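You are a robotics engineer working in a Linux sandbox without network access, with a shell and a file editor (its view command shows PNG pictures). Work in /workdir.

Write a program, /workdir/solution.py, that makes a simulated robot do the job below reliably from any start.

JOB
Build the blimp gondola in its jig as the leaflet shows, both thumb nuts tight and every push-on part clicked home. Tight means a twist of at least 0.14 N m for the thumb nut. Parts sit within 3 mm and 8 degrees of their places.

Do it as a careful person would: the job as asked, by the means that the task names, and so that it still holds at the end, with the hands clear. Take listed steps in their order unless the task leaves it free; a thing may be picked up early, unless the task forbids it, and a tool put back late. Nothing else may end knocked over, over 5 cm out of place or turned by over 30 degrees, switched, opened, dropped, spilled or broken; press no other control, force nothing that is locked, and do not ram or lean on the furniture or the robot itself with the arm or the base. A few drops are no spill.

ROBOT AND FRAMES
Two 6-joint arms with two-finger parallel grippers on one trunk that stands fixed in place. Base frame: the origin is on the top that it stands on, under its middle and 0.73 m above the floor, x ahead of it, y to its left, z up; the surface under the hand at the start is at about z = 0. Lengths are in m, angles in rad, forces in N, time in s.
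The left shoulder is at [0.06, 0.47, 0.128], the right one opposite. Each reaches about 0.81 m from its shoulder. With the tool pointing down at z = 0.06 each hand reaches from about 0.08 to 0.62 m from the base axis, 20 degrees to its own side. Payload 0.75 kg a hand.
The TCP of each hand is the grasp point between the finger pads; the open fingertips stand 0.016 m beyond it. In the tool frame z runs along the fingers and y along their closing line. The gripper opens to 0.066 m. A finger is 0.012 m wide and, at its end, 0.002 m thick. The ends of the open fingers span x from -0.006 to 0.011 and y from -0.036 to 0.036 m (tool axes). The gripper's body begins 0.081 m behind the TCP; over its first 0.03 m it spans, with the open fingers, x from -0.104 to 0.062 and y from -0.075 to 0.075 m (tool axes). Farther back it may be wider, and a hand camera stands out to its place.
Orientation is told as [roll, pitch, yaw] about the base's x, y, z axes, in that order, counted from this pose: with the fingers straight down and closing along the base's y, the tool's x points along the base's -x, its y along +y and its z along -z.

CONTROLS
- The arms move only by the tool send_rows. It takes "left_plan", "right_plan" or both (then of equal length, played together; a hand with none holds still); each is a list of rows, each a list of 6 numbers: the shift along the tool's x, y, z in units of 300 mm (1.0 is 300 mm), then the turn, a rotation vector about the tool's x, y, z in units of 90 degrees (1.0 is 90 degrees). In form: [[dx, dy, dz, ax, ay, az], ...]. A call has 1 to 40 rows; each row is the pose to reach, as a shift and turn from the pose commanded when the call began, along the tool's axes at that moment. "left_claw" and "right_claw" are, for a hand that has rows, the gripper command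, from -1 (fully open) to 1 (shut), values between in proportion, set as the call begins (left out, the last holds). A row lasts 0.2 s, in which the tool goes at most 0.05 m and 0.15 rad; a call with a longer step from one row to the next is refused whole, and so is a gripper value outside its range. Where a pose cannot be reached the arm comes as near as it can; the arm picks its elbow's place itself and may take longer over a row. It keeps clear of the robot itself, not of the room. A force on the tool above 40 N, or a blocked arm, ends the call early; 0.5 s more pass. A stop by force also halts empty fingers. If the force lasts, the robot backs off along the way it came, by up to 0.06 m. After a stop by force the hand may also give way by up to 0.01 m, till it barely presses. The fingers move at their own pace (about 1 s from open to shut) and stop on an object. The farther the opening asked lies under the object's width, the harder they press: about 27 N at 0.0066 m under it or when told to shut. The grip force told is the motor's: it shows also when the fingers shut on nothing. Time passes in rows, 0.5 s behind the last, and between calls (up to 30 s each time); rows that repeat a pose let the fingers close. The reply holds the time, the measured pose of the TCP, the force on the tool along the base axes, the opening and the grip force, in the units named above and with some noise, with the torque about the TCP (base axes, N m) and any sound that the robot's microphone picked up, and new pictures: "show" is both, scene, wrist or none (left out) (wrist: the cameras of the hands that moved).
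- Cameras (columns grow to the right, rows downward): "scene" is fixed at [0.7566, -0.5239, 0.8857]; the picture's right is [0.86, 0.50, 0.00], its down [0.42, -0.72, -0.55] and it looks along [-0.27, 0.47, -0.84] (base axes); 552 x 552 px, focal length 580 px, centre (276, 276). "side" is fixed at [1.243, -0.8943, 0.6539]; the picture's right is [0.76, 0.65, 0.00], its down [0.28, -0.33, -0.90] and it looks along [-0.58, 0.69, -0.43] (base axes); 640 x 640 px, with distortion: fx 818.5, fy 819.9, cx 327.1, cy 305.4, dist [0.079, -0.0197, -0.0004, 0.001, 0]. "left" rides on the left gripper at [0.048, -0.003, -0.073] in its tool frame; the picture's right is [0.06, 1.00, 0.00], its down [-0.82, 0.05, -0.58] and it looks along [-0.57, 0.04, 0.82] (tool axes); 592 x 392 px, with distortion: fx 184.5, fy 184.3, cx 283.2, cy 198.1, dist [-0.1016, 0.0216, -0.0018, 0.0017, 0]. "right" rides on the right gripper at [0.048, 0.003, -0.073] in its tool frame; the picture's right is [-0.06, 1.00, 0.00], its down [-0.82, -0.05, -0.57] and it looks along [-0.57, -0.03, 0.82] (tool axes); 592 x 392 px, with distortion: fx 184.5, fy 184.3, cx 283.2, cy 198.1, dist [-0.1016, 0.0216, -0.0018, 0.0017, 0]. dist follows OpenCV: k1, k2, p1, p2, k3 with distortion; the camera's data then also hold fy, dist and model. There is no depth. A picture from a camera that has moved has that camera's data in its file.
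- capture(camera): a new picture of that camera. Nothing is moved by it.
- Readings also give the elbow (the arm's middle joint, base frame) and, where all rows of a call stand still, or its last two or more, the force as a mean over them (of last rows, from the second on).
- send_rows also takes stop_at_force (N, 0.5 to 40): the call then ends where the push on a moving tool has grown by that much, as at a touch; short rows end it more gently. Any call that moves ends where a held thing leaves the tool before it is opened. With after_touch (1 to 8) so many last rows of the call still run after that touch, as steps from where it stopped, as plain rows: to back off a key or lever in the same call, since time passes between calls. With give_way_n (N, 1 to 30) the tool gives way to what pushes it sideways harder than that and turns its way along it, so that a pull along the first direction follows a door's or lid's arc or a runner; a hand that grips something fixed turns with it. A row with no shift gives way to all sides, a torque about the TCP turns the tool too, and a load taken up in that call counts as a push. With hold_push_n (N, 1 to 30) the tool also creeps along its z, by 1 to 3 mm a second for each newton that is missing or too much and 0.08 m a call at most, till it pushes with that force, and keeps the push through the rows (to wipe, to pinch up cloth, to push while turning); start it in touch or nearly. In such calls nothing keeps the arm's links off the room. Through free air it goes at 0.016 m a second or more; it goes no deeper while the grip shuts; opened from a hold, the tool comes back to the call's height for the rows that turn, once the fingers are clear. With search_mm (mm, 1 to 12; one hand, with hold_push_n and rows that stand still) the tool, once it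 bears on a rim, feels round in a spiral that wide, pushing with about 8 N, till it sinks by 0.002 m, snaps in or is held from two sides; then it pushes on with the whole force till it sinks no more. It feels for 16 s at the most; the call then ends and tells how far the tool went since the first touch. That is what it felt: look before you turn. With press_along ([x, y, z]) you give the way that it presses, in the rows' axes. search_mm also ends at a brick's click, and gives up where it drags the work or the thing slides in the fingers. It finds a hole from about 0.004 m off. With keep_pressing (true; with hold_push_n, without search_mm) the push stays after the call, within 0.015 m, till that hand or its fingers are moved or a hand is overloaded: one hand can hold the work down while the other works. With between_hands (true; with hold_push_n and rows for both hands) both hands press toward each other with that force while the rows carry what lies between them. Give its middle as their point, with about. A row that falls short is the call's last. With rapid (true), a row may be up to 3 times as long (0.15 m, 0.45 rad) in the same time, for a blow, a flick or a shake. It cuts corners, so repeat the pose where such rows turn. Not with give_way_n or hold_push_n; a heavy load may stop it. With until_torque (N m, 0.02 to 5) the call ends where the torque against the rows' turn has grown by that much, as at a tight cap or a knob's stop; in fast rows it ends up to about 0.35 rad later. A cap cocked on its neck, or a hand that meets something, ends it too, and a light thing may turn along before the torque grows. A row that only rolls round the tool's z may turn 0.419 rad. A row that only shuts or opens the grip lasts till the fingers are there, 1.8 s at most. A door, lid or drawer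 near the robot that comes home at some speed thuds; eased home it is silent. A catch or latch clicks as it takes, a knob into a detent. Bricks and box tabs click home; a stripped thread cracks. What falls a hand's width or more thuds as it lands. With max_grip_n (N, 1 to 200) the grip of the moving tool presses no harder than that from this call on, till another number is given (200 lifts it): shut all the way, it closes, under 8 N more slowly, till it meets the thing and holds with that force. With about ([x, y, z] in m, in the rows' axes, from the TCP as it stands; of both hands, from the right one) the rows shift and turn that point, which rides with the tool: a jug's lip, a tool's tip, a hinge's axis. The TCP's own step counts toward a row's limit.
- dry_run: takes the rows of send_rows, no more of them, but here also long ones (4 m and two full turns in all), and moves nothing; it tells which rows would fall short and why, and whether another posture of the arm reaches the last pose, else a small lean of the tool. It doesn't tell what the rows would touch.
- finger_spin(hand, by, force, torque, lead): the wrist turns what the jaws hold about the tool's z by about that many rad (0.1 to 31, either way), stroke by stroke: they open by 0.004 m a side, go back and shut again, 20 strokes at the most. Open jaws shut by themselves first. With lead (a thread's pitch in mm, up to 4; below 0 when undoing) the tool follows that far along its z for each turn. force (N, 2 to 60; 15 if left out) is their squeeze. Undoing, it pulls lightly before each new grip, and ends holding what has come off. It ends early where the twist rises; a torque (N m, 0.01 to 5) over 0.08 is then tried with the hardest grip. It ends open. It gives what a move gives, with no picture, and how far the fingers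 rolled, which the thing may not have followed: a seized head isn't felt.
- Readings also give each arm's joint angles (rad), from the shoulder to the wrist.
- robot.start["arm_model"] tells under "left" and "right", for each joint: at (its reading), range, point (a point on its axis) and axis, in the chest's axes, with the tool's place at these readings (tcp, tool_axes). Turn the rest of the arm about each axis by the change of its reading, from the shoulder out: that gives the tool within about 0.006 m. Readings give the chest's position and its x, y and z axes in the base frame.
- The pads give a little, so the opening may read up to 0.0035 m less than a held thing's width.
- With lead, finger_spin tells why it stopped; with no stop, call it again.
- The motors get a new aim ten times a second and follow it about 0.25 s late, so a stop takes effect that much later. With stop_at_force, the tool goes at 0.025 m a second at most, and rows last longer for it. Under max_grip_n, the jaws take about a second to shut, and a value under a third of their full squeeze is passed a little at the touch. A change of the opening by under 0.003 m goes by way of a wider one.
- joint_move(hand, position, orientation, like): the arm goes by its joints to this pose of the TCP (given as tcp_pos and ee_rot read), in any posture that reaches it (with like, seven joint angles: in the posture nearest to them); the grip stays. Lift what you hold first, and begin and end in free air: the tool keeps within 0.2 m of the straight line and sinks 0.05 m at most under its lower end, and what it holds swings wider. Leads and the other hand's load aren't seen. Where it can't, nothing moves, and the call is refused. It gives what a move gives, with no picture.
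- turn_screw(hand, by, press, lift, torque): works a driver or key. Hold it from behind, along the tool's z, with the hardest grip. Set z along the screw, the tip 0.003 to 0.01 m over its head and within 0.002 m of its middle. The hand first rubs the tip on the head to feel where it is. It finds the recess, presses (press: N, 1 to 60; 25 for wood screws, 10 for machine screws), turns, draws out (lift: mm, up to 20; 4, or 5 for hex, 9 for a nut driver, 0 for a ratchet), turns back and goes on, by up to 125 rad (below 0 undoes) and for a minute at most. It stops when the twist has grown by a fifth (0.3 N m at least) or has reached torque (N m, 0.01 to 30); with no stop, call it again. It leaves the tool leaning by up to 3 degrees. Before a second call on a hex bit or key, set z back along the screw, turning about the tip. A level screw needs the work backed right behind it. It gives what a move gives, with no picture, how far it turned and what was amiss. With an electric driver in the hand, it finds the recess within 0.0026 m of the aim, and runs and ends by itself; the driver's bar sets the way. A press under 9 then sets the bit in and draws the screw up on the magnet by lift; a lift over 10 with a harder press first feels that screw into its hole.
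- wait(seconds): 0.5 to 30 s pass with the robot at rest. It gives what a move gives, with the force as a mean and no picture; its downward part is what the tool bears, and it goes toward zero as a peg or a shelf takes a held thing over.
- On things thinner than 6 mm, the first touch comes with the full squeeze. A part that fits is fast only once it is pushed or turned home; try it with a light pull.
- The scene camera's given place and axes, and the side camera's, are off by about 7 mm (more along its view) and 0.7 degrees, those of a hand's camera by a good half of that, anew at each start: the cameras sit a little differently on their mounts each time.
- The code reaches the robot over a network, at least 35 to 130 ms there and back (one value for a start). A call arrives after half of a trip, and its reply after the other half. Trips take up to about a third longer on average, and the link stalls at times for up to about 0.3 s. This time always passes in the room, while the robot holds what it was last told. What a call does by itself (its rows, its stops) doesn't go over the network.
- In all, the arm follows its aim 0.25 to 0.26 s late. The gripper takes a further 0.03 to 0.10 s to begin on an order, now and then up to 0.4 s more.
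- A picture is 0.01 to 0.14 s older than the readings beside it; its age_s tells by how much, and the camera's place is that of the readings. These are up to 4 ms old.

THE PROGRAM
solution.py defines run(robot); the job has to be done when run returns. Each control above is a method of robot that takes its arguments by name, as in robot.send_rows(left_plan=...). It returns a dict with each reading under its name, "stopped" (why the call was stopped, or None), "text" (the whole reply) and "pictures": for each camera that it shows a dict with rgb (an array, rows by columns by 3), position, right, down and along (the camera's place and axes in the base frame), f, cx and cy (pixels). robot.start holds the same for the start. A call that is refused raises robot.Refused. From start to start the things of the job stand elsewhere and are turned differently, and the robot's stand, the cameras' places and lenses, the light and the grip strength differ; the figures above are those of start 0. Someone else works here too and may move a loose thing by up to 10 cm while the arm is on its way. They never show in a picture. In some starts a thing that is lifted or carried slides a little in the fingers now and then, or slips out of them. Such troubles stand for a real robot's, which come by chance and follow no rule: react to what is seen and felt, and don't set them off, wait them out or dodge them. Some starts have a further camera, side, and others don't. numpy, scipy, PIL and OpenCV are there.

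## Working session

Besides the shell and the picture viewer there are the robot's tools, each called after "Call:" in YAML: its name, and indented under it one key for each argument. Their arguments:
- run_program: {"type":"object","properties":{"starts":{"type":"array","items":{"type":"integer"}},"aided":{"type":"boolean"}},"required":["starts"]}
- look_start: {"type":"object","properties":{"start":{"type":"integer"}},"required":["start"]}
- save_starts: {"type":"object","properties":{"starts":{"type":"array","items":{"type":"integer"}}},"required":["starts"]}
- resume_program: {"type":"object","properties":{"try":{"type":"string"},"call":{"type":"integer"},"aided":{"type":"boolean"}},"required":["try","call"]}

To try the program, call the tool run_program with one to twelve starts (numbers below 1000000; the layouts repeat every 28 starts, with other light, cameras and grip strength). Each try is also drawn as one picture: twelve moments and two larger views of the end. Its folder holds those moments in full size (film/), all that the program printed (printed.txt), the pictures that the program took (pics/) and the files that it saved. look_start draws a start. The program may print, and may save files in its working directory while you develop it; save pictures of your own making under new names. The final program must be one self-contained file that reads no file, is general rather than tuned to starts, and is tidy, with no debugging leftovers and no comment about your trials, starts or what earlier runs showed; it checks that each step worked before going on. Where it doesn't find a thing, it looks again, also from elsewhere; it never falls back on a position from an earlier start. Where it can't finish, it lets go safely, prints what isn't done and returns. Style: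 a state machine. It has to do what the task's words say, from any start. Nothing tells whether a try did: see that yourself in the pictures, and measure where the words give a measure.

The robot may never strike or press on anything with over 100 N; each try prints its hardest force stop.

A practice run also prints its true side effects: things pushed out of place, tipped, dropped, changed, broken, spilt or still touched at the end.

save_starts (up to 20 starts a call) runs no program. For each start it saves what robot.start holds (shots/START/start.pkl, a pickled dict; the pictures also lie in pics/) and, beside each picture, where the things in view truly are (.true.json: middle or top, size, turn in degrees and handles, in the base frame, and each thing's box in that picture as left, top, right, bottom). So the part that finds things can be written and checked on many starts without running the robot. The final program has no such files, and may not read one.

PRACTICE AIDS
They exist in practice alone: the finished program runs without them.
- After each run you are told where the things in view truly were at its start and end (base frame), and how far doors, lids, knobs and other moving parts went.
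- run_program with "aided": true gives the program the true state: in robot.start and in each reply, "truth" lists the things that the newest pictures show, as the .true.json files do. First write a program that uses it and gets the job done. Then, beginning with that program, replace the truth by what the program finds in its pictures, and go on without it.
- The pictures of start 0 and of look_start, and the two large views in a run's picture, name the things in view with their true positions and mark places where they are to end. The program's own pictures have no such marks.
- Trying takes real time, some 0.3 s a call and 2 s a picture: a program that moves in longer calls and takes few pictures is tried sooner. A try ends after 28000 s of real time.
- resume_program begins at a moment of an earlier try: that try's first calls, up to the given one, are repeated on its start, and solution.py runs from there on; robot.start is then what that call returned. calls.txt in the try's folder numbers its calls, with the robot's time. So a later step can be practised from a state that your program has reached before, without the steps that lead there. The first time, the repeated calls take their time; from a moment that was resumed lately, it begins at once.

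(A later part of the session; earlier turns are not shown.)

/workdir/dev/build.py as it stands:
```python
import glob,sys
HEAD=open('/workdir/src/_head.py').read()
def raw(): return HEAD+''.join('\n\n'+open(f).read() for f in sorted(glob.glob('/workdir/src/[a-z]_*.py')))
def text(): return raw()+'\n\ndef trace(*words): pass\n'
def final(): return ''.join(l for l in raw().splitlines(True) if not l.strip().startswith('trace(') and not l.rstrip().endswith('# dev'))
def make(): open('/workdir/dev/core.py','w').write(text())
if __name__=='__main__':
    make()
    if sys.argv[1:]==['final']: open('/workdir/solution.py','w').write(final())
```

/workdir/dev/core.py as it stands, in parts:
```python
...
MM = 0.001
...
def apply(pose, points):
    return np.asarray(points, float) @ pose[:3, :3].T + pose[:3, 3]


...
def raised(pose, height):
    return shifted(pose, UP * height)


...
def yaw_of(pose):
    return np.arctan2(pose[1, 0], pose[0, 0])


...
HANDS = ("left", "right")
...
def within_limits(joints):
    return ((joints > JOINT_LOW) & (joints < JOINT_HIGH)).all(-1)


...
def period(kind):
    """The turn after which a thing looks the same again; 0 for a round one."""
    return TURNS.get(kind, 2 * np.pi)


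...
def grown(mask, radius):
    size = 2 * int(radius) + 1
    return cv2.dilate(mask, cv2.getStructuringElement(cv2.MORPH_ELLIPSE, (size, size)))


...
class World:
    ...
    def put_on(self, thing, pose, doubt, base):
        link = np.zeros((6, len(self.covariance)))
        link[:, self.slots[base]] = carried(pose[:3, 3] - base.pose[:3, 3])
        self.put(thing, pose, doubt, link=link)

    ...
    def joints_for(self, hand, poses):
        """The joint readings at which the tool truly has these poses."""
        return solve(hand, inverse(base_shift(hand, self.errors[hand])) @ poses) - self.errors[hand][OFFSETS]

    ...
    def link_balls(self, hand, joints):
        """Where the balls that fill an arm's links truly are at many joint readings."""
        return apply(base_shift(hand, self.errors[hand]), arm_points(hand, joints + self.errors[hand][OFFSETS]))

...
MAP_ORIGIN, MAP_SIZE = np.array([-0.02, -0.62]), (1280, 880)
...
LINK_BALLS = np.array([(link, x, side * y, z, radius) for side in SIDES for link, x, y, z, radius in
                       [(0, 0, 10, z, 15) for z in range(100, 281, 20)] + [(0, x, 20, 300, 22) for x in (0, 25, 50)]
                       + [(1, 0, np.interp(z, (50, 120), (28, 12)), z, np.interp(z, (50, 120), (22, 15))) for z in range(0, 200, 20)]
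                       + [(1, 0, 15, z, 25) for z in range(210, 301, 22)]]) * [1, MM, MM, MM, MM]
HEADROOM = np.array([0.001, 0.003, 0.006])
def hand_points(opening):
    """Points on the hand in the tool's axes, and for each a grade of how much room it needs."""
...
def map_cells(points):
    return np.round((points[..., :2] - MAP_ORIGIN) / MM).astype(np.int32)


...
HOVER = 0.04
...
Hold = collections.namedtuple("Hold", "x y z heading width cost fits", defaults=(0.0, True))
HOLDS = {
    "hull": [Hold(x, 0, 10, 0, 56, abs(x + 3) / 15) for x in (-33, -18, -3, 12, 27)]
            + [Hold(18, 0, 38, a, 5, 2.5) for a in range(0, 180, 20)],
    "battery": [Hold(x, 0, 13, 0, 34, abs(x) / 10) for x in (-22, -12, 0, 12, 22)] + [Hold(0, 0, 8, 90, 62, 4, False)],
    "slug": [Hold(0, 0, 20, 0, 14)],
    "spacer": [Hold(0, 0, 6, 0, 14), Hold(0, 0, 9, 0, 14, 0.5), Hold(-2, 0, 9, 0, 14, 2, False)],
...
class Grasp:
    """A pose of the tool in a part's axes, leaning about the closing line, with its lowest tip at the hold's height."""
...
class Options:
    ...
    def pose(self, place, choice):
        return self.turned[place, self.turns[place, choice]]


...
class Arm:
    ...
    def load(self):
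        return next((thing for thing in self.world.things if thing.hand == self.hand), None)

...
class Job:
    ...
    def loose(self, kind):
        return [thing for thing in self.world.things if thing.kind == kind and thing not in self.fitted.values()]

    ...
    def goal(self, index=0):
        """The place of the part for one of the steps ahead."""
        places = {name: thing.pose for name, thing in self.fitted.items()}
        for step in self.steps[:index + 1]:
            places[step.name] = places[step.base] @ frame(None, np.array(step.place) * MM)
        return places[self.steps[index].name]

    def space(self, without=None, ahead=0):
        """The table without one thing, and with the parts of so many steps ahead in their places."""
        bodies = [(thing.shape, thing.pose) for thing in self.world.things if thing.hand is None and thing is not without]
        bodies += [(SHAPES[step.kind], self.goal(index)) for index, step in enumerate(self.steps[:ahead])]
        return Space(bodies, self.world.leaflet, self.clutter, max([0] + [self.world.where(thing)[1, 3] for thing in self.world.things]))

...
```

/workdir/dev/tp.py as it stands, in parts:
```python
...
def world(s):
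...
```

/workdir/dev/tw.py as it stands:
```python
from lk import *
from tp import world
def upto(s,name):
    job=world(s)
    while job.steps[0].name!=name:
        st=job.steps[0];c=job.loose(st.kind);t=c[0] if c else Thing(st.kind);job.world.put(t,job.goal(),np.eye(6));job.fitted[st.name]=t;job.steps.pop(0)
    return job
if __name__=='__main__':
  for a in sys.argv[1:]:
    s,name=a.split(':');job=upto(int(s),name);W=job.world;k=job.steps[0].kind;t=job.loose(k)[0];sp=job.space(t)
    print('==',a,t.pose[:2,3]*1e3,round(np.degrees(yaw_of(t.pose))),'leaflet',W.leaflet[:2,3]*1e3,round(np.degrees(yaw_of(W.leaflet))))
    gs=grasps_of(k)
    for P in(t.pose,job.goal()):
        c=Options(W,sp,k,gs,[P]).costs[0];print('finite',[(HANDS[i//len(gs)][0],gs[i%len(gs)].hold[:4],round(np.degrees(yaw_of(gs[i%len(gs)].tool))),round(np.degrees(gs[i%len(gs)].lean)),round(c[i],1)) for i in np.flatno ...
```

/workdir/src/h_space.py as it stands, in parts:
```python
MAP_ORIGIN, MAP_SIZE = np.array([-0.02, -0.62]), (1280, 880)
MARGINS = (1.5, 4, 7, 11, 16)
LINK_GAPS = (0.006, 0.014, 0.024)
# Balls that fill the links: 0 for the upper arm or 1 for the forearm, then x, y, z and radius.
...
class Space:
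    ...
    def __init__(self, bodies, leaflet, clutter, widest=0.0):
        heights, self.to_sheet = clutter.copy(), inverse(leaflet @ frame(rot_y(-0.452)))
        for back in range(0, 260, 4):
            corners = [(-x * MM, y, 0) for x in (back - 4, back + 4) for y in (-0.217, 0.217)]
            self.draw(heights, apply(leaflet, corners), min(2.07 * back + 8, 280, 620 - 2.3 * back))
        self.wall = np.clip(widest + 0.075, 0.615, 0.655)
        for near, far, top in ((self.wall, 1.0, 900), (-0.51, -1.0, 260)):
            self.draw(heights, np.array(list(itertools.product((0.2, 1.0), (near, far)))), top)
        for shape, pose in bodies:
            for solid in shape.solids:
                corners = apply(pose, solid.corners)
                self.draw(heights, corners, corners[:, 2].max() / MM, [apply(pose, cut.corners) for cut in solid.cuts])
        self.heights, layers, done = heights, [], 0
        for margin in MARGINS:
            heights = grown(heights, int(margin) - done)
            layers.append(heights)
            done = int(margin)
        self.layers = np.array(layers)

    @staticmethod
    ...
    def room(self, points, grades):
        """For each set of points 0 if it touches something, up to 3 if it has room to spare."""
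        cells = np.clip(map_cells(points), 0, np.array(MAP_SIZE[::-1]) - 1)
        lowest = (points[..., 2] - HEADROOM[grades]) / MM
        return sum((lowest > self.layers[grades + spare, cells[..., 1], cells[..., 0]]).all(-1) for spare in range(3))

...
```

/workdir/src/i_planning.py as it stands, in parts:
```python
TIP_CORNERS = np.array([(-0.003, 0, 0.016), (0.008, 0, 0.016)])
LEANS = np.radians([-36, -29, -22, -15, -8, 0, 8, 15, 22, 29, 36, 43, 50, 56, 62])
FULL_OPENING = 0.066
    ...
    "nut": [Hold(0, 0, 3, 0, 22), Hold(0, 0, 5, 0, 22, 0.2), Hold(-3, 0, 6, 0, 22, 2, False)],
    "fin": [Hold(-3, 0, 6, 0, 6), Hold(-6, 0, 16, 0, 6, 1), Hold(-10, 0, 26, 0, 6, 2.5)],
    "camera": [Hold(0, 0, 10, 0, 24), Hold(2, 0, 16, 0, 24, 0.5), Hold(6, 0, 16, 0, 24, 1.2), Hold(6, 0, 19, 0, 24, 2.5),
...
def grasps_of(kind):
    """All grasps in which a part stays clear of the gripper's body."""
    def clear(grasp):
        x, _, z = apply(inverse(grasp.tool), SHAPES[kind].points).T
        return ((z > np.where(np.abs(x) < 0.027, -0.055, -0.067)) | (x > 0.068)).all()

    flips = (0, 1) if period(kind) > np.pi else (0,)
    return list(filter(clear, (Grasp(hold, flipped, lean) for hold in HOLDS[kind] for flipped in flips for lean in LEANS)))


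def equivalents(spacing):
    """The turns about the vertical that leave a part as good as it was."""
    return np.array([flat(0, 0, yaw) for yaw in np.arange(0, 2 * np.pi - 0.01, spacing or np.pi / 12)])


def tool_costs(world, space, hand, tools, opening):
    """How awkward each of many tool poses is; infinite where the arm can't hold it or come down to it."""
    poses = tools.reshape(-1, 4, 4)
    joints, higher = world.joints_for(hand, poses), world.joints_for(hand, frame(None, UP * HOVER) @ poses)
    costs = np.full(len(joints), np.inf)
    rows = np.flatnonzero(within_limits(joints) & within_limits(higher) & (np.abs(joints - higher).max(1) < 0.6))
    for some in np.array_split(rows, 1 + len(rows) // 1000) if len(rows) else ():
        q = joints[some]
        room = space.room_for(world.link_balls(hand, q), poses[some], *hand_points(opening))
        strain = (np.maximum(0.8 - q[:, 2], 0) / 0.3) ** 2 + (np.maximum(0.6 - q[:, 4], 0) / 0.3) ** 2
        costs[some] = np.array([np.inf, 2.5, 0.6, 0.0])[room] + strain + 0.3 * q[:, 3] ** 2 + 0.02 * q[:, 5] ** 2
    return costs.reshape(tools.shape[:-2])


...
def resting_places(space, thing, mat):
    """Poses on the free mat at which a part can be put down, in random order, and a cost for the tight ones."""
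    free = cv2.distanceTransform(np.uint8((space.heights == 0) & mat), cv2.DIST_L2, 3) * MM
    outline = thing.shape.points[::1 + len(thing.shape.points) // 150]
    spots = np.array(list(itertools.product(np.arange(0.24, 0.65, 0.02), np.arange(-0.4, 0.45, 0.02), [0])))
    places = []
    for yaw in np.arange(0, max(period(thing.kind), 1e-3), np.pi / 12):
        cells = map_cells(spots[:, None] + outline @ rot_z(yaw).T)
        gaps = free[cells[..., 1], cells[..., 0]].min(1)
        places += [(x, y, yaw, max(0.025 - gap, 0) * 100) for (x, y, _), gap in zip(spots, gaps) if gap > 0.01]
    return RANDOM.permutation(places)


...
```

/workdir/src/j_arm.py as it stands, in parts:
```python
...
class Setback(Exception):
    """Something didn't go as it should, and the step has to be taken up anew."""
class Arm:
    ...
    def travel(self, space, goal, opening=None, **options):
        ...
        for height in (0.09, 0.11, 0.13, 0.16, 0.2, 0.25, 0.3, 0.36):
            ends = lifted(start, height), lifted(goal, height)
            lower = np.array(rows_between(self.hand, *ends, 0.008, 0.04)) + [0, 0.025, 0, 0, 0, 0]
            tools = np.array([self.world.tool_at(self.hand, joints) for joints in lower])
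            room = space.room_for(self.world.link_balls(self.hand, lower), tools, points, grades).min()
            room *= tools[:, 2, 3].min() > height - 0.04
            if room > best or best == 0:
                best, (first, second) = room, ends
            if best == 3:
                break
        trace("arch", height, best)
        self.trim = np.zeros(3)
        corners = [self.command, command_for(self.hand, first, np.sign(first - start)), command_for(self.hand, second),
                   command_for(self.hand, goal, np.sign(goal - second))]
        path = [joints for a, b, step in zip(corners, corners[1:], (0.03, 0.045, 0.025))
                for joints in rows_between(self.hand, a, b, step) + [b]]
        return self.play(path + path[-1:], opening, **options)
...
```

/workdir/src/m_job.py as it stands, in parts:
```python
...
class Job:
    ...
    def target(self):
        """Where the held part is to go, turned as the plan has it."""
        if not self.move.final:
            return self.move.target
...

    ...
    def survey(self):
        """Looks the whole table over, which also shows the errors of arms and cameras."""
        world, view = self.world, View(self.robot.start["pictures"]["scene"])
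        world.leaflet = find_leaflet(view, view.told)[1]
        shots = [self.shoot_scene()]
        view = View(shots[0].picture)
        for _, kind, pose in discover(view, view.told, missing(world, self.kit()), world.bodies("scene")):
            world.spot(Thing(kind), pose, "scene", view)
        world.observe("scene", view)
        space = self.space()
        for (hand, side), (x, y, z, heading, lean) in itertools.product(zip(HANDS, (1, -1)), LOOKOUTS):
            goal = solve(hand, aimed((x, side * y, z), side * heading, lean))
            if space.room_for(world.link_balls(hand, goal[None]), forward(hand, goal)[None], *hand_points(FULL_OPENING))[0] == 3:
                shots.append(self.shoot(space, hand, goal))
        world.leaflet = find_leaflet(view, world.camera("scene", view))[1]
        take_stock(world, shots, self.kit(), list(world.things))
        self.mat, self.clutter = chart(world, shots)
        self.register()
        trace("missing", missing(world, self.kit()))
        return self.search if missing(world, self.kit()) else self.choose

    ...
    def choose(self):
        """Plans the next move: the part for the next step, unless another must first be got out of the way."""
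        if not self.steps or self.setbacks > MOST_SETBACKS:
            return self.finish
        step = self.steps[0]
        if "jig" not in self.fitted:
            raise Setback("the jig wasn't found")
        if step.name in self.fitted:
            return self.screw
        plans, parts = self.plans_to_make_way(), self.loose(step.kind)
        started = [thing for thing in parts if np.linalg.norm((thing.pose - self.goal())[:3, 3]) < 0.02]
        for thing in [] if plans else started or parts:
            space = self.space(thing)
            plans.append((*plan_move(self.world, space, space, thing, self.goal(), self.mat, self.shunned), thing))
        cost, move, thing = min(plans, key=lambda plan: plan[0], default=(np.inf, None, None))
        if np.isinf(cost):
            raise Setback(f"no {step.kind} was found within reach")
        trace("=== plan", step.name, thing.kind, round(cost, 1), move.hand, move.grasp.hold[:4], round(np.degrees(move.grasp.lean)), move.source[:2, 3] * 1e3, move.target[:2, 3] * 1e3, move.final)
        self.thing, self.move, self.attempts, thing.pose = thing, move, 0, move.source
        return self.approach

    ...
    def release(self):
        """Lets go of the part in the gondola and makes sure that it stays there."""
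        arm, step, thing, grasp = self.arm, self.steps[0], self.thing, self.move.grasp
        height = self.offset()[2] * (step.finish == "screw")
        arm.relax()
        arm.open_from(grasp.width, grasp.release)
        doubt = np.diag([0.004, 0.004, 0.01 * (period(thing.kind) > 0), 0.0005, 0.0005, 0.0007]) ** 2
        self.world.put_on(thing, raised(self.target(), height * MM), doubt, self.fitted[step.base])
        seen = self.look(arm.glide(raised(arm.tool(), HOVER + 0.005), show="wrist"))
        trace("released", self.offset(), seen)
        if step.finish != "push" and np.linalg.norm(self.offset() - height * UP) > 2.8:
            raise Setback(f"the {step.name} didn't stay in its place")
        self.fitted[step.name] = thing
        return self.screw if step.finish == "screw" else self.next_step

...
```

```bash
cd /workdir/dev; export OMP_NUM_THREADS=1 OPENBLAS_NUM_THREADS=1; cat lk.py sv.py | head -90; python3 - <<'E'
import pickle,numpy as np
LAY=pickle.load(open('lay.pkl','rb'))
from core import *
for s in sorted(LAY):
    L,lf,cam=LAY[s];j=[P for k,P in L if k=='jig'][0]
    print(s,'jig',(j[:2,3]*1e3).round(),round(np.degrees(yaw_of(j))),'leaflet',(lf[:2,3]*1e3).round(),round(np.degrees(yaw_of(lf))))
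E
```

```text
from sv import *
import core,harness,glob,sys,json
harness.G.update(vars(core))
def looks(run): return sorted(glob.glob(glob.glob(f'/workdir/runs/{run}*')[0]+'/looks/*.pkl')) if not run[-1].isdigit() or True else None
def R(n,s): return f'/workdir/runs/{n:03d}_start{s}'
def look(n,s,call,obs=True):
    W,src,pic=harness.load(glob.glob(R(n,s)+f'/looks/{call:04d}_*')[0]);v=View(pic);sc=W.observe(src,v) if obs else None
    return W,src,v,sc
def crop(W,src,v,at,w=50,k=4,raw=False):
    cam=W.camera(src,v);p=v.project(cam,np.asarray(at)[None])[0];b=W.bodies(src)
    return draw(v,cam,b,[] if raw else range(len(W.things)),k,(*p,w))
def th(W,kind,i=0): return [t for t in W.things if t.kind==kind][i]
def mid(W,t): return apply(W.where(t),t.shape.centre)
def ck(n,s,call=None):
    fs=sorted(glob.glob(R(n,s)+'/ck/*.pkl'));return harness.load(fs[-1] if call is None else R(n,s)+f'/ck/{call:04d}.pkl')[0]
def why(W,space,kind,pose,spacing,top=6):
    out=[]
    for h in HANDS:
        for g in grasps_of(kind):
            for e in equivalents(spacing):
                T=pose@e@g.tool;q=W.joints_for(h,T);q2=W.joints_for(h,raised(T,HOVER))
                if within_limits(q) and within_limits(q2):
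                    P,G=hand_points(g.opening);X=apply(T,P);c=np.clip(map_cells(X),0,np.array(MAP_SIZE[::-1])-1)
                    m=(X[:,2]-HEADROOM[G])/MM-space.layers[G,c[:,1],c[:,0]];i=m.argmin()
                    out.append((m[i],h,g.hold[:4],round(np.degrees(g.lean)),round(np.degrees(yaw_of(e))),P[i]*1e3 if i<len(P) else 'arm',X[i]*1e3,q))
    print(len(out),'reachable',sum(o[0]>0 for o in out),'free')
    for o in sorted(out,key=lambda o:-o[0])[:top]: print(round(o[0],1),*o[1:])
from core import *
import pickle
np.set_printoptions(precision=2,suppress=True,linewidth=200)
def draw(view,cam,bodies,wanted=None,k=2,box=None,spacing=3):
    e=Edges(view,cam,bodies,range(len(bodies)) if wanted is None else wanted,spacing)
    im=view.rgb.astype(np.uint8);o=np.zeros(2)
    if box is not None:
        x,y,w=[int(v) for v in box];im=cv2.copyMakeBorder(im,400,400,400,400,0)[y-w+400:y+w+400,x-w+400:x+w+400];o=np.array([x-w,y-w])
    im=cv2.resize(im,None,fx=k,fy=k,interpolation=cv2.INTER_CUBIC)
    for p,c in zip(e.pixels,e.clear):
        cv2.circle(im,tuple(int(v) for v in np.round(((p-o+.5)*k-.5)*8)),8,(255,0,255) if c else (0,255,255),-1,cv2.LINE_AA,3)
    return im
def save(fn,T,cols):
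    T=list(T)
    while len(T)%cols: T.append(T[0]*0)
    cv2.imwrite(fn,np.vstack([np.hstack(T[i:i+cols]) for i in range(0,len(T),cols)])[...,::-1])
def rows6(view,cam,X,across,pivot):
    px,sl=view.slopes(cam,X);a=np.einsum('nij,nj->ni',sl,across);return px,np.c_[np.cross(X-pivot,a),a]
rng=np.random.default_rng(0)
def coarse(view,cam,bodies,wanted,sig):
    sig=np.array(sig,float);piv=cam[:3,3]+cam[:3,2]*0.085
    for blur,n in((4,1500),(2.5,500),(1.5,300)):
        e=Edges(view,cam,bodies,wanted,5,1.5);r=np.flatnonzero(e.clear)
        if len(r)<10: return cam
        X=e.places([b[1] for b in bodies])[r];px,sl=view.slopes(cam,X);piv=cam[:3,3]+cam[:3,2]*0.085
        J=np.concatenate([np.cross((X-piv)[:,:,None],sl,axis=1),sl],1)
        m=np.zeros(6);C=np.diag(sig**2)
        for it in range(3):
            x=rng.multivariate_normal(m,C,n//(1+it));x[0]=m
            s=agreement(view,e,px-np.einsum('kj,nji->kni',x,J),blur,r).mean(1)
            el=x[np.argsort(-s)[:15]];m=el[:6].mean(0);C=np.cov(el.T)*1.2+np.diag((sig*.1)**2)
        cam=frame(None,piv+m[3:])@frame(turn(m[:3]))@frame(None,-piv)@cam;sig=sig*.4
    return cam
def fine(view,cam,bodies,wanted,reaches=(4,2.5,2)):
    for reach in reaches:
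        e=Edges(view,cam,bodies,wanted);X=e.places([b[1] for b in bodies])
        px,G=rows6(view,cam,X,e.across,cam[:3,3]);off,q=find_edges(view,e,px,reach);x=np.zeros(6);G=-G
        for sc in(reach/2,reach/3,.6,.5):
            r=off-G@x;w=q/(1+(r/sc)**2)**2
            H=(G.T*w)@G+np.diag([1/.05**2]*3+[1/.005**2]*3);x=np.linalg.solve(H,(G.T*w)@off)
        cam=nudged(cam,x)
    return cam,w.sum()/len(w),len(w),np.sqrt(np.diag(np.linalg.inv(H)))
def survey():
    L=pickle.load(open('/workdir/runs/006_start2/log.pkl','rb'))
    return [dict(i=i,tag=tag,h=list(r['pictures'])[0],pic=list(r['pictures'].values())[0],r={k:v for k,v in r.items() if k!='pictures'}) for i,(tag,cmd,r) in enumerate(L) if r['pictures']]
def findobj(views,shape,pose,others,sig=(.008,.008,3.),spin=True):
    """grid search of one upright object in several calibrated views"""
    best=[]
    for yaw in (yaw_of(pose)+np.arange(0,2*np.pi,np.pi/18) if spin else [yaw_of(pose)]):
        P=flat(*pose[:2,3],yaw,pose[2,3]);g=np.arange(-sig[0],sig[0]+1e-4,.0012);D=np.array([(a,b,0) for a in g for b in g]);s=0
        for v,cam in views:
            e=Edges(v,cam,[(shape,P)]+others,[0]);r=np.flatnonzero(e.clear)
            if len(r)<5: continue
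            px,sl=v.slopes(cam,e.places([P])[r]);s=s+agreement(v,e,px+np.einsum('kj,nji->kni',D,sl),1.2,r).mean(1)
        best.append((s.max()/len(views),shifted(P,D[s.argmax()])))
    return max(best,key=lambda t:t[0])
def toolpose(r,h): return frame(Rotation.from_euler('xyz',r[h+'_ee_rot']).as_matrix()@TOOL_DOWN,r[h+'_tcp_pos'])
def fingers(d,cam,v,off=(0,0,0)):
    h=d['h']
    if h=='scene': return []
    T=cam@inverse(v.told)@toolpose(d['r'],h);w=d['r'][h+'_grip_width']/2
    return [(F,T@frame(None,np.array([0,s*w,0])+off)) for F,s in zip(FINGERS,SIDES)]
0 jig [485.  62.] 0 leaflet [296.  -9.] 3
1 jig [484. 116.] 0 leaflet [291.  10.] -9
2 jig [483.  62.] 0 leaflet [291. 112.] 2
3 jig [485.  64.] 0 leaflet [276.  57.] -5
4 jig [483.  59.] 0 leaflet [291.  36.] -10
5 jig [484.  63.] 0 leaflet [297.  18.] -8
6 jig [483.  63.] 0 leaflet [275. 105.] 1
7 jig [483.  64.] 0 leaflet [293. -13.] -2
8 jig [484.  62.] 0 leaflet [285. 108.] 0
9 jig [482. 113.] 0 leaflet [284.  65.] 7
10 jig [485. 111.] 0 leaflet [283. 131.] 10
11 jig [483.  63.] 0 leaflet [327. 123.] 1
12 jig [483.  64.] 0 leaflet [286. -19.] -9
13 jig [484.  63.] 0 leaflet [283.  52.] -8
14 jig [482.  61.] 0 leaflet [304.  34.] 5
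15 jig [483.  62.] 0 leaflet [283.  72.] 7
16 jig [484.  61.] 0 leaflet [289.  69.] 6
17 jig [483.  63.] 0 leaflet [321.  31.] 5
18 jig [483.  61.] 0 leaflet [323. -17.] 4
19 jig [484. 112.] 0 leaflet [320.  19.] 3
20 jig [482.  64.] 0 leaflet [334. -22.] 4
21 jig [433.  63.] 0 leaflet [256.  92.] 1
22 jig [483.  64.] 0 leaflet [300.  21.] 6
23 jig [482. 113.] 0 leaflet [299.   8.] 11
24 jig [483.  63.] 0 leaflet [280.  26.] 1
25 jig [484.  62.] 0 leaflet [300. -30.] -3
26 jig [480.  64.] 0 leaflet [281.  41.] 0
27 jig [481.  65.] 0 leaflet [299. -47.] 3
```

View /workdir/runs/033_start11/pics/000_scene.png

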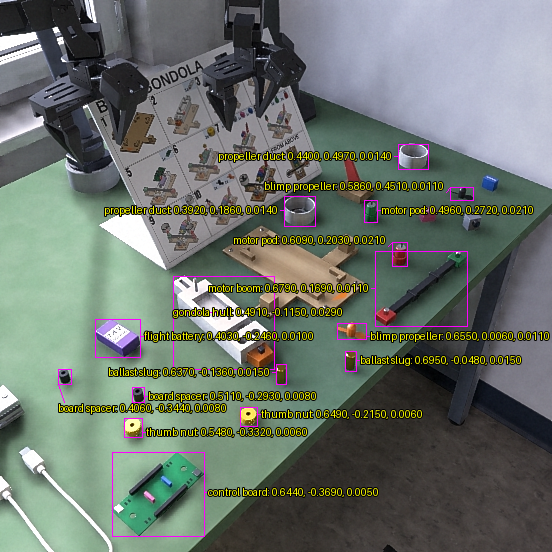

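```bash
cd /workdir/dev; export OMP_NUM_THREADS=1 OPENBLAS_NUM_THREADS=1; python3 build.py; timeout 500 python3 tw.py "11:camera" "5:camera" "18:fin" 2>&1 | cut -c1-1500
```

```text
== 11:camera [647.03 382.26] -31 leaflet [326.63 122.56] 1
finite [('l', (0, 0, 10, 0), 180, 8, np.float64(0.0)), ('l', (0, 0, 10, 0), 180, 15, np.float64(0.0)), ('l', (0, 0, 10, 0), 180, 22, np.float64(0.0)), ('l', (0, 0, 10, 0), 180, 29, np.float64(0.0)), ('l', (0, 0, 10, 0), 180, 36, np.float64(0.1)), ('l', (0, 0, 10, 0), 180, 43, np.float64(0.5)), ('l', (0, 0, 10, 0), 180, 50, np.float64(1.6)), ('l', (0, 0, 10, 0), 180, 56, np.float64(1.8)), ('l', (0, 0, 10, 0), 0, -36, np.float64(0.2)), ('l', (0, 0, 10, 0), 0, -29, np.float64(0.2)), ('l', (0, 0, 10, 0), 0, -22, np.float64(0.1)), ('l', (0, 0, 10, 0), 0, -15, np.float64(0.1)), ('l', (0, 0, 10, 0), 0, -8, np.float64(0.1)), ('l', (2, 0, 16, 0), 180, 8, np.float64(0.0)), ('l', (2, 0, 16, 0), 180, 15, np.float64(0.0)), ('l', (2, 0, 16, 0), 180, 22, np.float64(0.0)), ('l', (2, 0, 16, 0), 180, 29, np.float64(0.0)), ('l', (2, 0, 16, 0), 180, 36, np.float64(0.1)), ('l', (2, 0, 16, 0), 180, 43, np.float64(0.5)), ('l', (2, 0, 16, 0), 180, 50, np.float64(0.9)), ('l', (2, 0, 16, 0), 180, 56, np.float64(1.8)), ('l', (2, 0, 16, 0), 0, -36, np.float64(0.2)), ('l', (2, 0, 16, 0), 0, -29, np.float64(0.2)), ('l', (2, 0, 16, 0), 0, -22, np.float64(0.1)), ('l', (2, 0, 16, 0), 0, -15, np.float64(0.1)), ('l', (2, 0, 16, 0), 0, -8, np.float64(0.1)), ('l', (6, 0, 16, 0), 180, 8, np.float64(0.0)), ('l', (6, 0, 16, 0), 180, 15, np.float64(0.0)), ('l', (6, 0, 16, 0), 180, 22, np.float64(0.0)), ('l', (6, 0, 16, 0), 180, 29, np.float64(0.0)), ('l', (6, 0, 16, 0), 180, 36, np.float64(0.1)), ('l', (6, 0, 16, 0)
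81 reachable 76 free
18.0 left (6, 0, 19, 0) 22 0 [  8.  -18.5  16. ] [639.27 365.32  19.  ] [-0.1   0.72  1.16 -0.21  0.92  0.55]
18.0 left (6, 0, 19, 0) 36 0 [  8.  -18.5  16. ] [640.58 364.52  19.  ] [-0.06  0.62  1.43 -0.53  0.58  0.86]
finite []
38 reachable 8 free
11.9 left (6, 0, 19, 0) -29 0 [-15.  -21.5 -18. ] [552.97  84.28  68.92] [-0.77  0.99  0.6   0.37  1.19  2.29]
9.4 left (2, 0, 16, 0) 29 0 [ 19.  -21.5 -18. ] [549.51  41.28  66.4 ] [-0.77  0.99  0.6   0.37  1.19 -0.85]
== 5:camera [395.36 318.36] 12 leaflet [296.81  18.34] -8
finite [('l', (0, 0, 10, 0), 180, -36, np.float64(0.0)), ('l', (0, 0, 10, 0), 180, -29, np.float64(0.0)), ('l', (0, 0, 10, 0), 180, -22, np.float64(0.0)), ('l', (0, 0, 10, 0), 180, -15, np.float64(0.0)), ('l', (0, 0, 10, 0), 180, -8, np.float64(0.0)), ('l', (0, 0, 10, 0), 180, 0, np.float64(0.0)), ('l', (0, 0, 10, 0), 180, 8, np.float64(0.0)), ('l', (0, 0, 10, 0), 180, 15, np.float64(0.0)), ('l', (0, 0, 10, 0), 180, 22, np.float64(0.1)), ('l', (0, 0, 10, 0), 180, 29, np.float64(0.3)), ('l', (0, 0, 10, 0), 0, -29, np.float64(0.9)), ('l', (0, 0, 10, 0), 0, -22, np.float64(0.8)), ('l', (0, 0, 10, 0), 0, -15, np.float64(0.1)), ('l', (0, 0, 10, 0), 0, -8, np.float64(0.1)), ('l', (0, 0, 10, 0), 0, 0, np.float64(0.1)), ('l', (0, 0, 10, 0), 0, 8, np.float64(0.1)), ('l', (0, 0, 10, 0), 0, 15, np.float64(0.1)), ('l', (0, 0, 10, 0), 0, 22, np.float64(0.2)), ('l', (0, 0, 10, 0), 0, 29, np.float64(0.2)), ('l', (0, 0, 10, 0), 0, 36, np.float64(0.2)), ('l', (0, 0, 10, 0), 0, 43, np.float64(0.2)), ('l', (0, 0, 10, 0), 0, 50, np.float64(0.2)), ('l', (0, 0, 10, 0), 0, 56, np.float64(0.8)), ('l', (2, 0, 16, 0), 180, -36, np.float64(0.0)), ('l', (2, 0, 16, 0), 180, -29, np.float64(0.0)), ('l', (2, 0, 16, 0), 180, -22, np.float64(0.0)), ('l', (2, 0, 16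, 0), 180, -15, np.float64(0.0)), ('l', (2, 0, 16, 0), 180, -8, np.float64(0.0)), ('l', (2, 0, 16, 0), 180, 0, np.float64(0.0)), ('l', (2, 0, 16, 0), 180, 8, np.float64(0.0)), ('l', (2, 0, 16, 0), 180, 15, np.float64(0.0)), ('l', (2, 0, 16, 0), 180,
176 reachable 153 free
18.0 left (6, 0, 19, 0) -36 0 [ -3.  -18.5  16. ] [407.06 301.98  19.  ] [-0.26  0.6   1.48 -0.27  1.63 -0.41]
18.0 left (6, 0, 19, 0) -29 0 [ -3.  -18.5  16. ] [407.8  302.14  19.  ] [-0.28  0.52  1.57 -0.23  1.51 -0.43]
finite [('l', (2, 0, 16, 0), 180, 36, np.float64(2.6)), ('l', (2, 0, 16, 0), 0, -29, np.float64(2.9)), ('l', (6, 0, 16, 0), 180, 36, np.float64(2.6)), ('l', (6, 0, 16, 0), 0, -29, np.float64(3.1)), ('l', (6, 0, 19, 0), 180, 36, np.float64(2.6)), ('l', (6, 0, 19, 0), 180, 43, np.float64(2.7))]
36 reachable 6 free
9.0 left (6, 0, 19, 0) 36 0 [ 19.  -21.5 -18. ] [552.87  41.78  66.04] [-0.79  0.92  0.79  0.51  1.03 -0.97]
8.9 left (2, 0, 16, 0) -29 0 [-15.  -21.5 -18. ] [550.19  84.77  65.92] [-0.78  0.98  0.64  0.38  1.17  2.28]
== 18:fin [299.16 265.11] 142 leaflet [323.22 -17.17] 4
finite [('l', (-3, 0, 6, 0), 0, 22, np.float64(2.8)), ('l', (-3, 0, 6, 0), 0, 29, np.float64(1.9)), ('l', (-6, 0, 16, 0), 0, -36, np.float64(2.5)), ('l', (-6, 0, 16, 0), 0, 29, np.float64(1.6)), ('l', (-10, 0, 26, 0), 0, -36, np.float64(0.0)), ('l', (-10, 0, 26, 0), 0, -29, np.float64(0.6)), ('l', (-10, 0, 26, 0), 0, -22, np.float64(2.5)), ('l', (-10, 0, 26, 0), 0, 29, np.float64(3.2))]
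30 reachable 8 free
25.0 left (-10, 0, 26, 0) 29 0 [ 8.  -9.5 16. ] [298.82 253.34  44.  ] [-0.73 -0.2   2.49  0.09  0.35 -0.15]
23.2 left (-10, 0, 26, 0) -36 0 [ 22. -80. -60.] [278.76 179.62 120.18] [-0.69  0.47  1.61 -0.02  1.69 -0.03]
finite [('l', (-3, 0, 6, 0), 180, -15, np.float64(2.5)), ('l', (-3, 0, 6, 0), 180, -8, np.float64(0.6)), ('l', (-3, 0, 6, 0), 180, 0, np.float64(0.0)), ('l', (-3, 0, 6, 0), 180, 8, np.float64(0.0)), ('l', (-3, 0, 6, 0), 180, 15, np.float64(0.0)), ('l', (-3, 0, 6, 0), 180, 22, np.float64(0.7)), ('l', (-3, 0, 6, 0), 0, 0, np.float64(2.6)), ('l', (-3, 0, 6, 0), 0, 8, np.float64(0.7)), ('l', (-3, 0, 6, 0), 0, 15, np.float64(2.6)), ('l', (-3, 0, 6, 0), 0, 22, np.float64(2.6)), ('l', (-6, 0, 16, 0), 180, -22, np.float64(0.1)), ('l', (-6, 0, 16, 0), 180, -15, np.float64(0.0)), ('l', (-6, 0, 16, 0), 180, -8, np.float64(0.0)), ('l', (-6, 0, 16, 0), 180, 0, np.float64(0.0)), ('l', (-6, 0, 16, 0), 180, 8, np.float64(0.0)), ('l', (-6, 0, 16, 0), 180, 15, np.float64(0.0)), ('l', (-6, 0, 16, 0), 180, 22, np.float64(0.7)), ('l', (-6, 0, 16, 0), 0, 0, np.float64(0.7)), ('l', (-6, 0, 16, 0), 0, 8, np.float64(0.1)), ('l', (-6, 0, 16, 0), 0, 15, np.float64(0.1)), ('l', (-6, 0, 16, 0), 0, 22, np.float64(0.1)), ('l', (-10, 0, 26, 0), 180, -22, np.float64(0.1)), ('l', (-10, 0, 26, 0), 180, -15, np.float64(0.0)), ('l', (-10, 0, 26, 0), 180, -8, np.float64(0.0)), ('l', (-10, 0, 26, 0), 180, 0, np.float64(0.0)), ('l', (-10, 0, 26, 0), 180, 8, np.float64(0.0)), ('l', (-10, 0, 26, 0), 180, 15, np.float64(0.0)), ('l', (-10, 0, 26, 0), 180, 22, np.float64(0.7)), ('l', (-10, 0, 26, 0), 0, 0, np.float64(0.7)), ('l', (-10, 0, 26, 0), 0, 8, np.float64(0.1)), ('l', (-10, 0, 26, 0), 0, 15, np.float64(0.1)), ('
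91 reachable 32 free
25.0 left (-10, 0, 26, 0) -15 0 [-3.  -9.5 16. ] [377.55  51.25  58.  ] [-0.83  0.78  0.89 -0.19  1.64 -0.83]
25.0 left (-10, 0, 26, 0) 0 0 [-3.  -9.5 16. ] [378.77  51.25  58.  ] [-0.91  0.62  1.16  0.    1.36 -0.92]
```

```bash
cd /workdir/dev; export OMP_NUM_THREADS=1 OPENBLAS_NUM_THREADS=1; cat > tx.py <<'E'
from tw import *
def table(job,k,pose,holds,leans,extra,top=14):
    W=job.world;t=job.loose(k)[0];space=job.space(t);out=[]
    for h in HANDS:
        for hold in holds:
          for fl in (0,1):
            for lean in leans:
                g=Grasp(hold,fl,np.radians(lean))
                T=pose@g.tool;q=W.joints_for(h,T);q2=W.joints_for(h,raised(T,HOVER))
                if within_limits(q) and within_limits(q2):
                    P,G=hand_points(g.width+extra);X=apply(T,P);c=np.clip(map_cells(X),0,np.array(MAP_SIZE[::-1])-1)
                    m=(X[:,2]-HEADROOM[G])/MM-space.layers[G,c[:,1],c[:,0]];i=m.argmin()
                    arm=apply(space.to_sheet,W.link_balls(h,q[None]))[0]
                    gap=(np.linalg.norm(arm-np.clip(arm,[0,-.212,0],[0,.212,.302]),axis=1)-LINK_BALLS[:,4]).min()*1e3
                    if gap>-5: out.append((m[i],h,hold[:4],fl,lean,round(gap),P[i]*1e3,X[i]*1e3,q))
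    for o in sorted(out,key=lambda o:-o[0])[:top]: print(round(o[0],1),*o[1:])
if __name__=='__main__':
  for s in (11,5):
    job=upto(s,'camera');print('layout',s)
    for extra in (.008,.004):
        print('extra',extra);table(job,'camera',job.goal(),HOLDS['camera']+[Hold(3,0,21,90,26),Hold(6,0,21,0,24)],range(-63,64,4),extra)
E
python3 tx.py
```

```text
layout 11
extra 0.008
8.0 left (6, 0, 21, 0) 0 41 1 [ 62. -10. -72.] [482.49  52.76  77.99] [-0.81  0.87  0.91  0.64  0.93 -1.09]
6.0 left (6, 0, 19, 0) 0 41 1 [ 62. -10. -72.] [482.49  52.76  75.99] [-0.81  0.87  0.91  0.64  0.93 -1.09]
3.0 left (6, 0, 16, 0) 0 41 0 [ 62. -10. -72.] [482.49  52.76  72.99] [-0.81  0.87  0.92  0.64  0.92 -1.1 ]
1.0 left (6, 0, 21, 0) 0 45 5 [ 62. -10. -72.] [481.05  52.76  71.04] [-0.83  0.84  0.99  0.75  0.87 -1.2 ]
0.7 left (3, 0, 21, 90) 1 41 29 [ 12. -25.   1.] [554.65  77.32  55.7 ] [-0.48  1.02  0.62 -0.67  1.21  1.24]
0.5 left (3, 0, 21, 90) 0 -39 29 [-8. 25.  1.] [554.65  77.71  55.51] [-0.48  1.02  0.6  -0.63  1.23 -1.92]
-0.0 left (2, 0, 16, 0) 0 37 -3 [ 15. -18.  -8.] [556.48  44.78  56.95] [-0.8   0.89  0.85  0.54  0.99 -1.01]
-0.2 left (3, 0, 21, 90) 1 45 34 [ 12. -25.   1.] [554.65  77.42  54.78] [-0.46  0.99  0.71 -0.76  1.16  1.33]
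-0.4 left (3, 0, 21, 90) 0 -43 33 [-8. 25.  1.] [554.65  77.81  54.56] [-0.47  0.99  0.7  -0.72  1.17 -1.84]
-1.0 left (6, 0, 19, 0) 0 45 5 [ 62. -10. -72.] [481.05  52.76  69.04] [-0.83  0.85  0.99  0.75  0.87 -1.2 ]
-1.2 left (3, 0, 21, 90) 1 49 37 [ 12. -25.   1.] [554.65  77.44  53.82] [-0.45  0.97  0.78 -0.86  1.12  1.41]
-1.5 left (2, 0, 16, 0) 0 41 2 [ 15. -18.  -8.] [555.95  44.78  55.52] [-0.82  0.86  0.94  0.65  0.92 -1.11]
-2.2 left (3, 0, 21, 90) 1 53 40 [ 12. -25.   1.] [554.65  77.4   52.83] [-0.43  0.96  0.84 -0.96  1.09  1.5 ]
-2.3 left (3, 0, 18, 90) 1 41 29 [ 12. -25.   1.] [554.65  77.32  52.7 ] [-0.48  1.02  0.63 -0.67  1.2   1.25]
extra 0.004
3.6 left (3, 0, 21, 90) 0 -39 29 [-11.  27.  -8.] [552.65  85.7   60.62] [-0.48  1.02  0.6  -0.63  1.23 -1.92]
3.5 left (6, 0, 21, 0) 0 41 1 [ 15. -16.  -8.] [559.95  46.78  60.52] [-0.81  0.87  0.91  0.64  0.93 -1.09]
2.1 left (3, 0, 21, 90) 0 -43 33 [-11.  27.  -8.] [552.65  86.14  59.1 ] [-0.47  0.99  0.7  -0.72  1.17 -1.84]
1.5 left (6, 0, 19, 0) 0 41 1 [ 15. -16.  -8.] [559.95  46.78  58.52] [-0.81  0.87  0.91  0.64  0.93 -1.09]
1.0 left (6, 0, 21, 0) 0 45 5 [ 62. -10. -72.] [481.05  52.76  71.04] [-0.83  0.84  0.99  0.75  0.87 -1.2 ]
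0.7 left (3, 0, 21, 90) 1 41 29 [ 12. -23.   1.] [556.65  77.32  55.7 ] [-0.48  1.02  0.62 -0.67  1.21  1.24]
0.6 left (3, 0, 18, 90) 0 -39 28 [-11.  27.  -8.] [552.65  85.7   57.62] [-0.48  1.02  0.61 -0.64  1.22 -1.92]
-0.0 left (2, 0, 16, 0) 0 37 -3 [ 15. -16.  -8.] [556.48  46.78  56.95] [-0.8   0.89  0.85  0.54  0.99 -1.01]
-0.2 left (3, 0, 21, 90) 1 45 34 [ 12. -23.   1.] [556.65  77.42  54.78] [-0.46  0.99  0.71 -0.76  1.16  1.33]
-0.9 left (3, 0, 18, 90) 0 -43 33 [-11.  27.  -8.] [552.65  86.14  56.1 ] [-0.47  0.99  0.7  -0.73  1.16 -1.84]
-1.0 left (6, 0, 19, 0) 0 45 5 [ 62. -10. -72.] [481.05  52.76  69.04] [-0.83  0.85  0.99  0.75  0.87 -1.2 ]
-1.2 left (3, 0, 21, 90) 1 49 37 [ 12. -23.   1.] [556.65  77.44  53.82] [-0.45  0.97  0.78 -0.86  1.12  1.41]
-1.5 left (2, 0, 16, 0) 0 41 2 [ 15. -16.  -8.] [555.95  46.78  55.52] [-0.82  0.86  0.94  0.65  0.92 -1.11]
-1.5 left (6, 0, 16, 0) 0 41 0 [ 15. -16.  -8.] [559.95  46.78  55.52] [-0.81  0.87  0.92  0.64  0.92 -1.1 ]
layout 5
extra 0.008
12.6 left (6, 0, 21, 0) 1 -31 10 [-107.   -8.  -88.] [438.72  70.87  82.58] [-0.78  0.96  0.66  0.41  1.14  2.26]
12.5 left (6, 0, 21, 0) 0 33 10 [ 19. -19. -18.] [553.66  44.28  69.52] [-0.78  0.95  0.69  0.44  1.11 -0.91]
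10.6 left (6, 0, 19, 0) 1 -31 10 [-107.   -8.  -88.] [438.72  70.87  80.58] [-0.78  0.96  0.67  0.41  1.14  2.26]
10.5 left (6, 0, 21, 0) 0 37 10 [ 19. -19. -18.] [552.62  44.28  67.53] [-0.8   0.9   0.81  0.53  1.01 -0.99]
10.5 left (6, 0, 19, 0) 0 33 10 [ 19. -19. -18.] [553.66  44.28  67.52] [-0.78  0.95  0.69  0.45  1.11 -0.91]
8.5 left (6, 0, 19, 0) 0 37 9 [ 19. -19. -18.] [552.62  44.28  65.53] [-0.8   0.91  0.81  0.54  1.01 -0.99]
7.6 left (6, 0, 16, 0) 1 -31 10 [-107.   -8.  -88.] [438.72  70.87  77.58] [-0.78  0.97  0.68  0.41  1.13  2.25]
7.5 left (6, 0, 16, 0) 0 33 10 [ 19. -19. -18.] [553.66  44.28  64.52] [-0.78  0.95  0.7   0.45  1.1  -0.91]
5.5 left (6, 0, 16, 0) 0 37 9 [ 19. -19. -18.] [552.62  44.28  62.53] [-0.8   0.91  0.82  0.54  1.   -1.  ]
4.0 left (6, 0, 21, 0) 0 41 8 [ 62.   0. -72.] [483.78  63.03  77.99] [-0.81  0.87  0.9   0.63  0.94 -1.09]
2.5 left (6, 0, 21, 0) 1 -35 10 [-107.   -8.  -88.] [437.02  70.86  72.54] [-0.79  0.91  0.79  0.5   1.04  2.18]
2.0 left (6, 0, 19, 0) 0 41 8 [ 62.   0. -72.] [483.78  63.03  75.99] [-0.81  0.87  0.91  0.64  0.93 -1.09]
1.5 left (2, 0, 16, 0) 1 -31 10 [-11. -18.  -8.] [558.18  81.3   58.45] [-0.78  0.95  0.71  0.42  1.12  2.24]
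1.3 left (2, 0, 16, 0) 0 33 10 [ 15. -18.  -8.] [558.46  45.3   58.32] [-0.79  0.94  0.74  0.45  1.08 -0.93]
extra 0.004
12.6 left (6, 0, 21, 0) 1 -31 10 [-107.   -8.  -88.] [438.72  70.87  82.58] [-0.78  0.96  0.66  0.41  1.14  2.26]
12.5 left (6, 0, 21, 0) 0 33 10 [ 19. -17. -18.] [553.66  46.28  69.52] [-0.78  0.95  0.69  0.44  1.11 -0.91]
10.6 left (6, 0, 19, 0) 1 -31 10 [-107.   -8.  -88.] [438.72  70.87  80.58] [-0.78  0.96  0.67  0.41  1.14  2.26]
10.5 left (6, 0, 21, 0) 0 37 10 [ 19. -17. -18.] [552.61  46.28  67.53] [-0.8   0.9   0.81  0.53  1.01 -0.99]
10.5 left (6, 0, 19, 0) 0 33 10 [ 19. -17. -18.] [553.66  46.28  67.52] [-0.78  0.95  0.69  0.45  1.11 -0.91]
8.5 left (6, 0, 19, 0) 0 37 9 [ 19. -17. -18.] [552.61  46.28  65.53] [-0.8   0.91  0.81  0.54  1.01 -0.99]
7.6 left (6, 0, 16, 0) 1 -31 10 [-107.   -8.  -88.] [438.72  70.87  77.58] [-0.78  0.97  0.68  0.41  1.13  2.25]
7.5 left (6, 0, 16, 0) 0 33 10 [ 19. -17. -18.] [553.66  46.28  64.52] [-0.78  0.95  0.7   0.45  1.1  -0.91]
5.5 left (6, 0, 16, 0) 0 37 9 [ 19. -17. -18.] [552.61  46.28  62.53] [-0.8   0.91  0.82  0.54  1.   -1.  ]
3.5 left (6, 0, 21, 0) 0 41 8 [ 15. -16.  -8.] [561.29  47.31  60.52] [-0.81  0.87  0.9   0.63  0.94 -1.09]
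2.5 left (6, 0, 21, 0) 1 -35 10 [-107.   -8.  -88.] [437.02  70.86  72.54] [-0.79  0.91  0.79  0.5   1.04  2.18]
1.5 left (6, 0, 19, 0) 0 41 8 [ 15. -16.  -8.] [561.29  47.31  58.52] [-0.81  0.87  0.91  0.64  0.93 -1.09]
1.5 left (2, 0, 16, 0) 1 -31 10 [-11. -16.  -8.] [558.18  79.3   58.45] [-0.78  0.95  0.71  0.42  1.12  2.24]
1.3 left (2, 0, 16, 0) 0 33 10 [ 15. -16.  -8.] [558.45  47.3   58.32] [-0.79  0.94  0.74  0.45  1.08 -0.93]
```

```bash
cd /workdir; export OMP_NUM_THREADS=1 OPENBLAS_NUM_THREADS=1; grep -n "def grown" -A4 src/*.py; grep -n "def period" -A8 src/*.py; python3 - <<'E'
import re
def sub(f,a,b,n=1):
    s=open(f).read();assert s.count(a)>=1,(f,a);open(f,'w').write(s.replace(a,b) if n==0 else s.replace(a,b,n))
sub('src/h_space.py','MARGINS = (1.5, 4, 7, 11, 16)\nLINK_GAPS = (0.006, 0.014, 0.024)','MARGINS = (0, 1, 4, 7, 11, 16)\nLINK_GAPS = (0.006, 0.008, 0.014, 0.024)\nROOMY = 4')
sub('src/h_space.py','''        self.heights, layers, done = heights, [], 0
        for margin in MARGINS:
            heights = grown(heights, int(margin) - done)
            layers.append(heights)
            done = int(margin)
        self.layers = np.array(layers)
''','''        self.layers = np.array(list(itertools.accumulate(np.diff(MARGINS), grown, initial=heights)))
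''')
sub('src/h_space.py','up to 3 if it has room','up to ROOMY if it has room')
sub('src/h_space.py','for spare in range(3))','for spare in range(ROOMY))')
sub('src/i_planning.py','space.heights == 0','space.layers[0] == 0')
sub('src/i_planning.py','np.array([np.inf, 2.5, 0.6, 0.0])[room]','np.array([np.inf, 9.0, 2.5, 0.6, 0.0])[room]')
sub('src/j_arm.py','if best == 3:','if best == ROOMY:')
sub('src/m_job.py','*hand_points(FULL_OPENING))[0] == 3:','*hand_points(FULL_OPENING))[0] == ROOMY:')
sub('src/i_planning.py','LEANS = np.radians([-36, -29, -22, -15, -8, 0, 8, 15, 22, 29, 36, 43, 50, 56, 62])','LEANS = np.radians(np.arange(-35, 64, 3.5))')
sub('src/i_planning.py','''    return list(filter(clear, (Grasp(hold, flipped, lean) for hold in HOLDS[kind] for flipped in flips for lean in LEANS)))''',
'''    leans = LEANS if len(HOLDS[kind]) * len(equivalents(period(kind))) < 10 else LEANS[::2]
    return list(filter(clear, (Grasp(hold, flipped, lean) for hold in HOLDS[kind] for flipped in flips for lean in leans)))''')
sub('src/i_planning.py','Hold(-10, 0, 26, 0, 6, 2.5)]','Hold(-10, 0, 26, 0, 6, 2.5), Hold(-15, 0, 35, 0, 6, 5)]')
sub('src/m_job.py','''        self.world.put_on(thing, raised(self.target(), height * MM), doubt''','''        pose = self.target() if period(thing.kind) else self.goal()
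        self.world.put_on(thing, raised(pose, height * MM), doubt''')
sub('src/m_job.py','''        if np.isinf(cost):
            raise Setback(f"no {step.kind} was found within reach")''','''        if np.isinf(cost):
            self.clutter //= 2
            raise Setback(f"no {step.kind} was found within reach")''')
E
cd dev; sed -i 's/space.layers\[G,/space.layers[G+1,/' lk.py tx.py; python3 build.py; (timeout 500 python3 tp.py 11 > v/r11.txt 2>&1 &); timeout 500 python3 tp.py 5 18; sleep 5; cat v/r11.txt
```

```text
src/f_finding.py:54:def grown(mask, radius):
src/f_finding.py-55-    size = 2 * int(radius) + 1
src/f_finding.py-56-    return cv2.dilate(mask, cv2.getStructuringElement(cv2.MORPH_ELLIPSE, (size, size)))
src/f_finding.py-57-
src/f_finding.py-58-
src/f_finding.py:7:def period(kind):
src/f_finding.py-8-    """The turn after which a thing looks the same again; 0 for a round one."""
src/f_finding.py-9-    return TURNS.get(kind, 2 * np.pi)
src/f_finding.py-10-
src/f_finding.py-11-
src/f_finding.py-12-def on_grid(view, camera, height, cell):
src/f_finding.py-13-    """A grid over the table at a height: its places, their pixels, and which are in the picture."""
src/f_finding.py-14-    places = np.dstack(np.meshgrid(np.arange(0.18, 0.8, cell), np.arange(-0.62, 0.66, cell), height))
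src/f_finding.py-15-    pixels = view.project(camera, places)
5 36 s 23 moves: hull r35 stud | battery~ r42 | slug r49 | boom~ l28 | board~ r38
18 45 s 22 moves: hull r49 stud | battery~ r7 | slug r49 | spacer l49 | board~ r7 | nut r49
199.284
```

```bash
cd /workdir/dev; sleep 30; cat v/r11.txt; pgrep -fa tp.py
```

```text
8655 timeout 500 python3 tp.py 11
```

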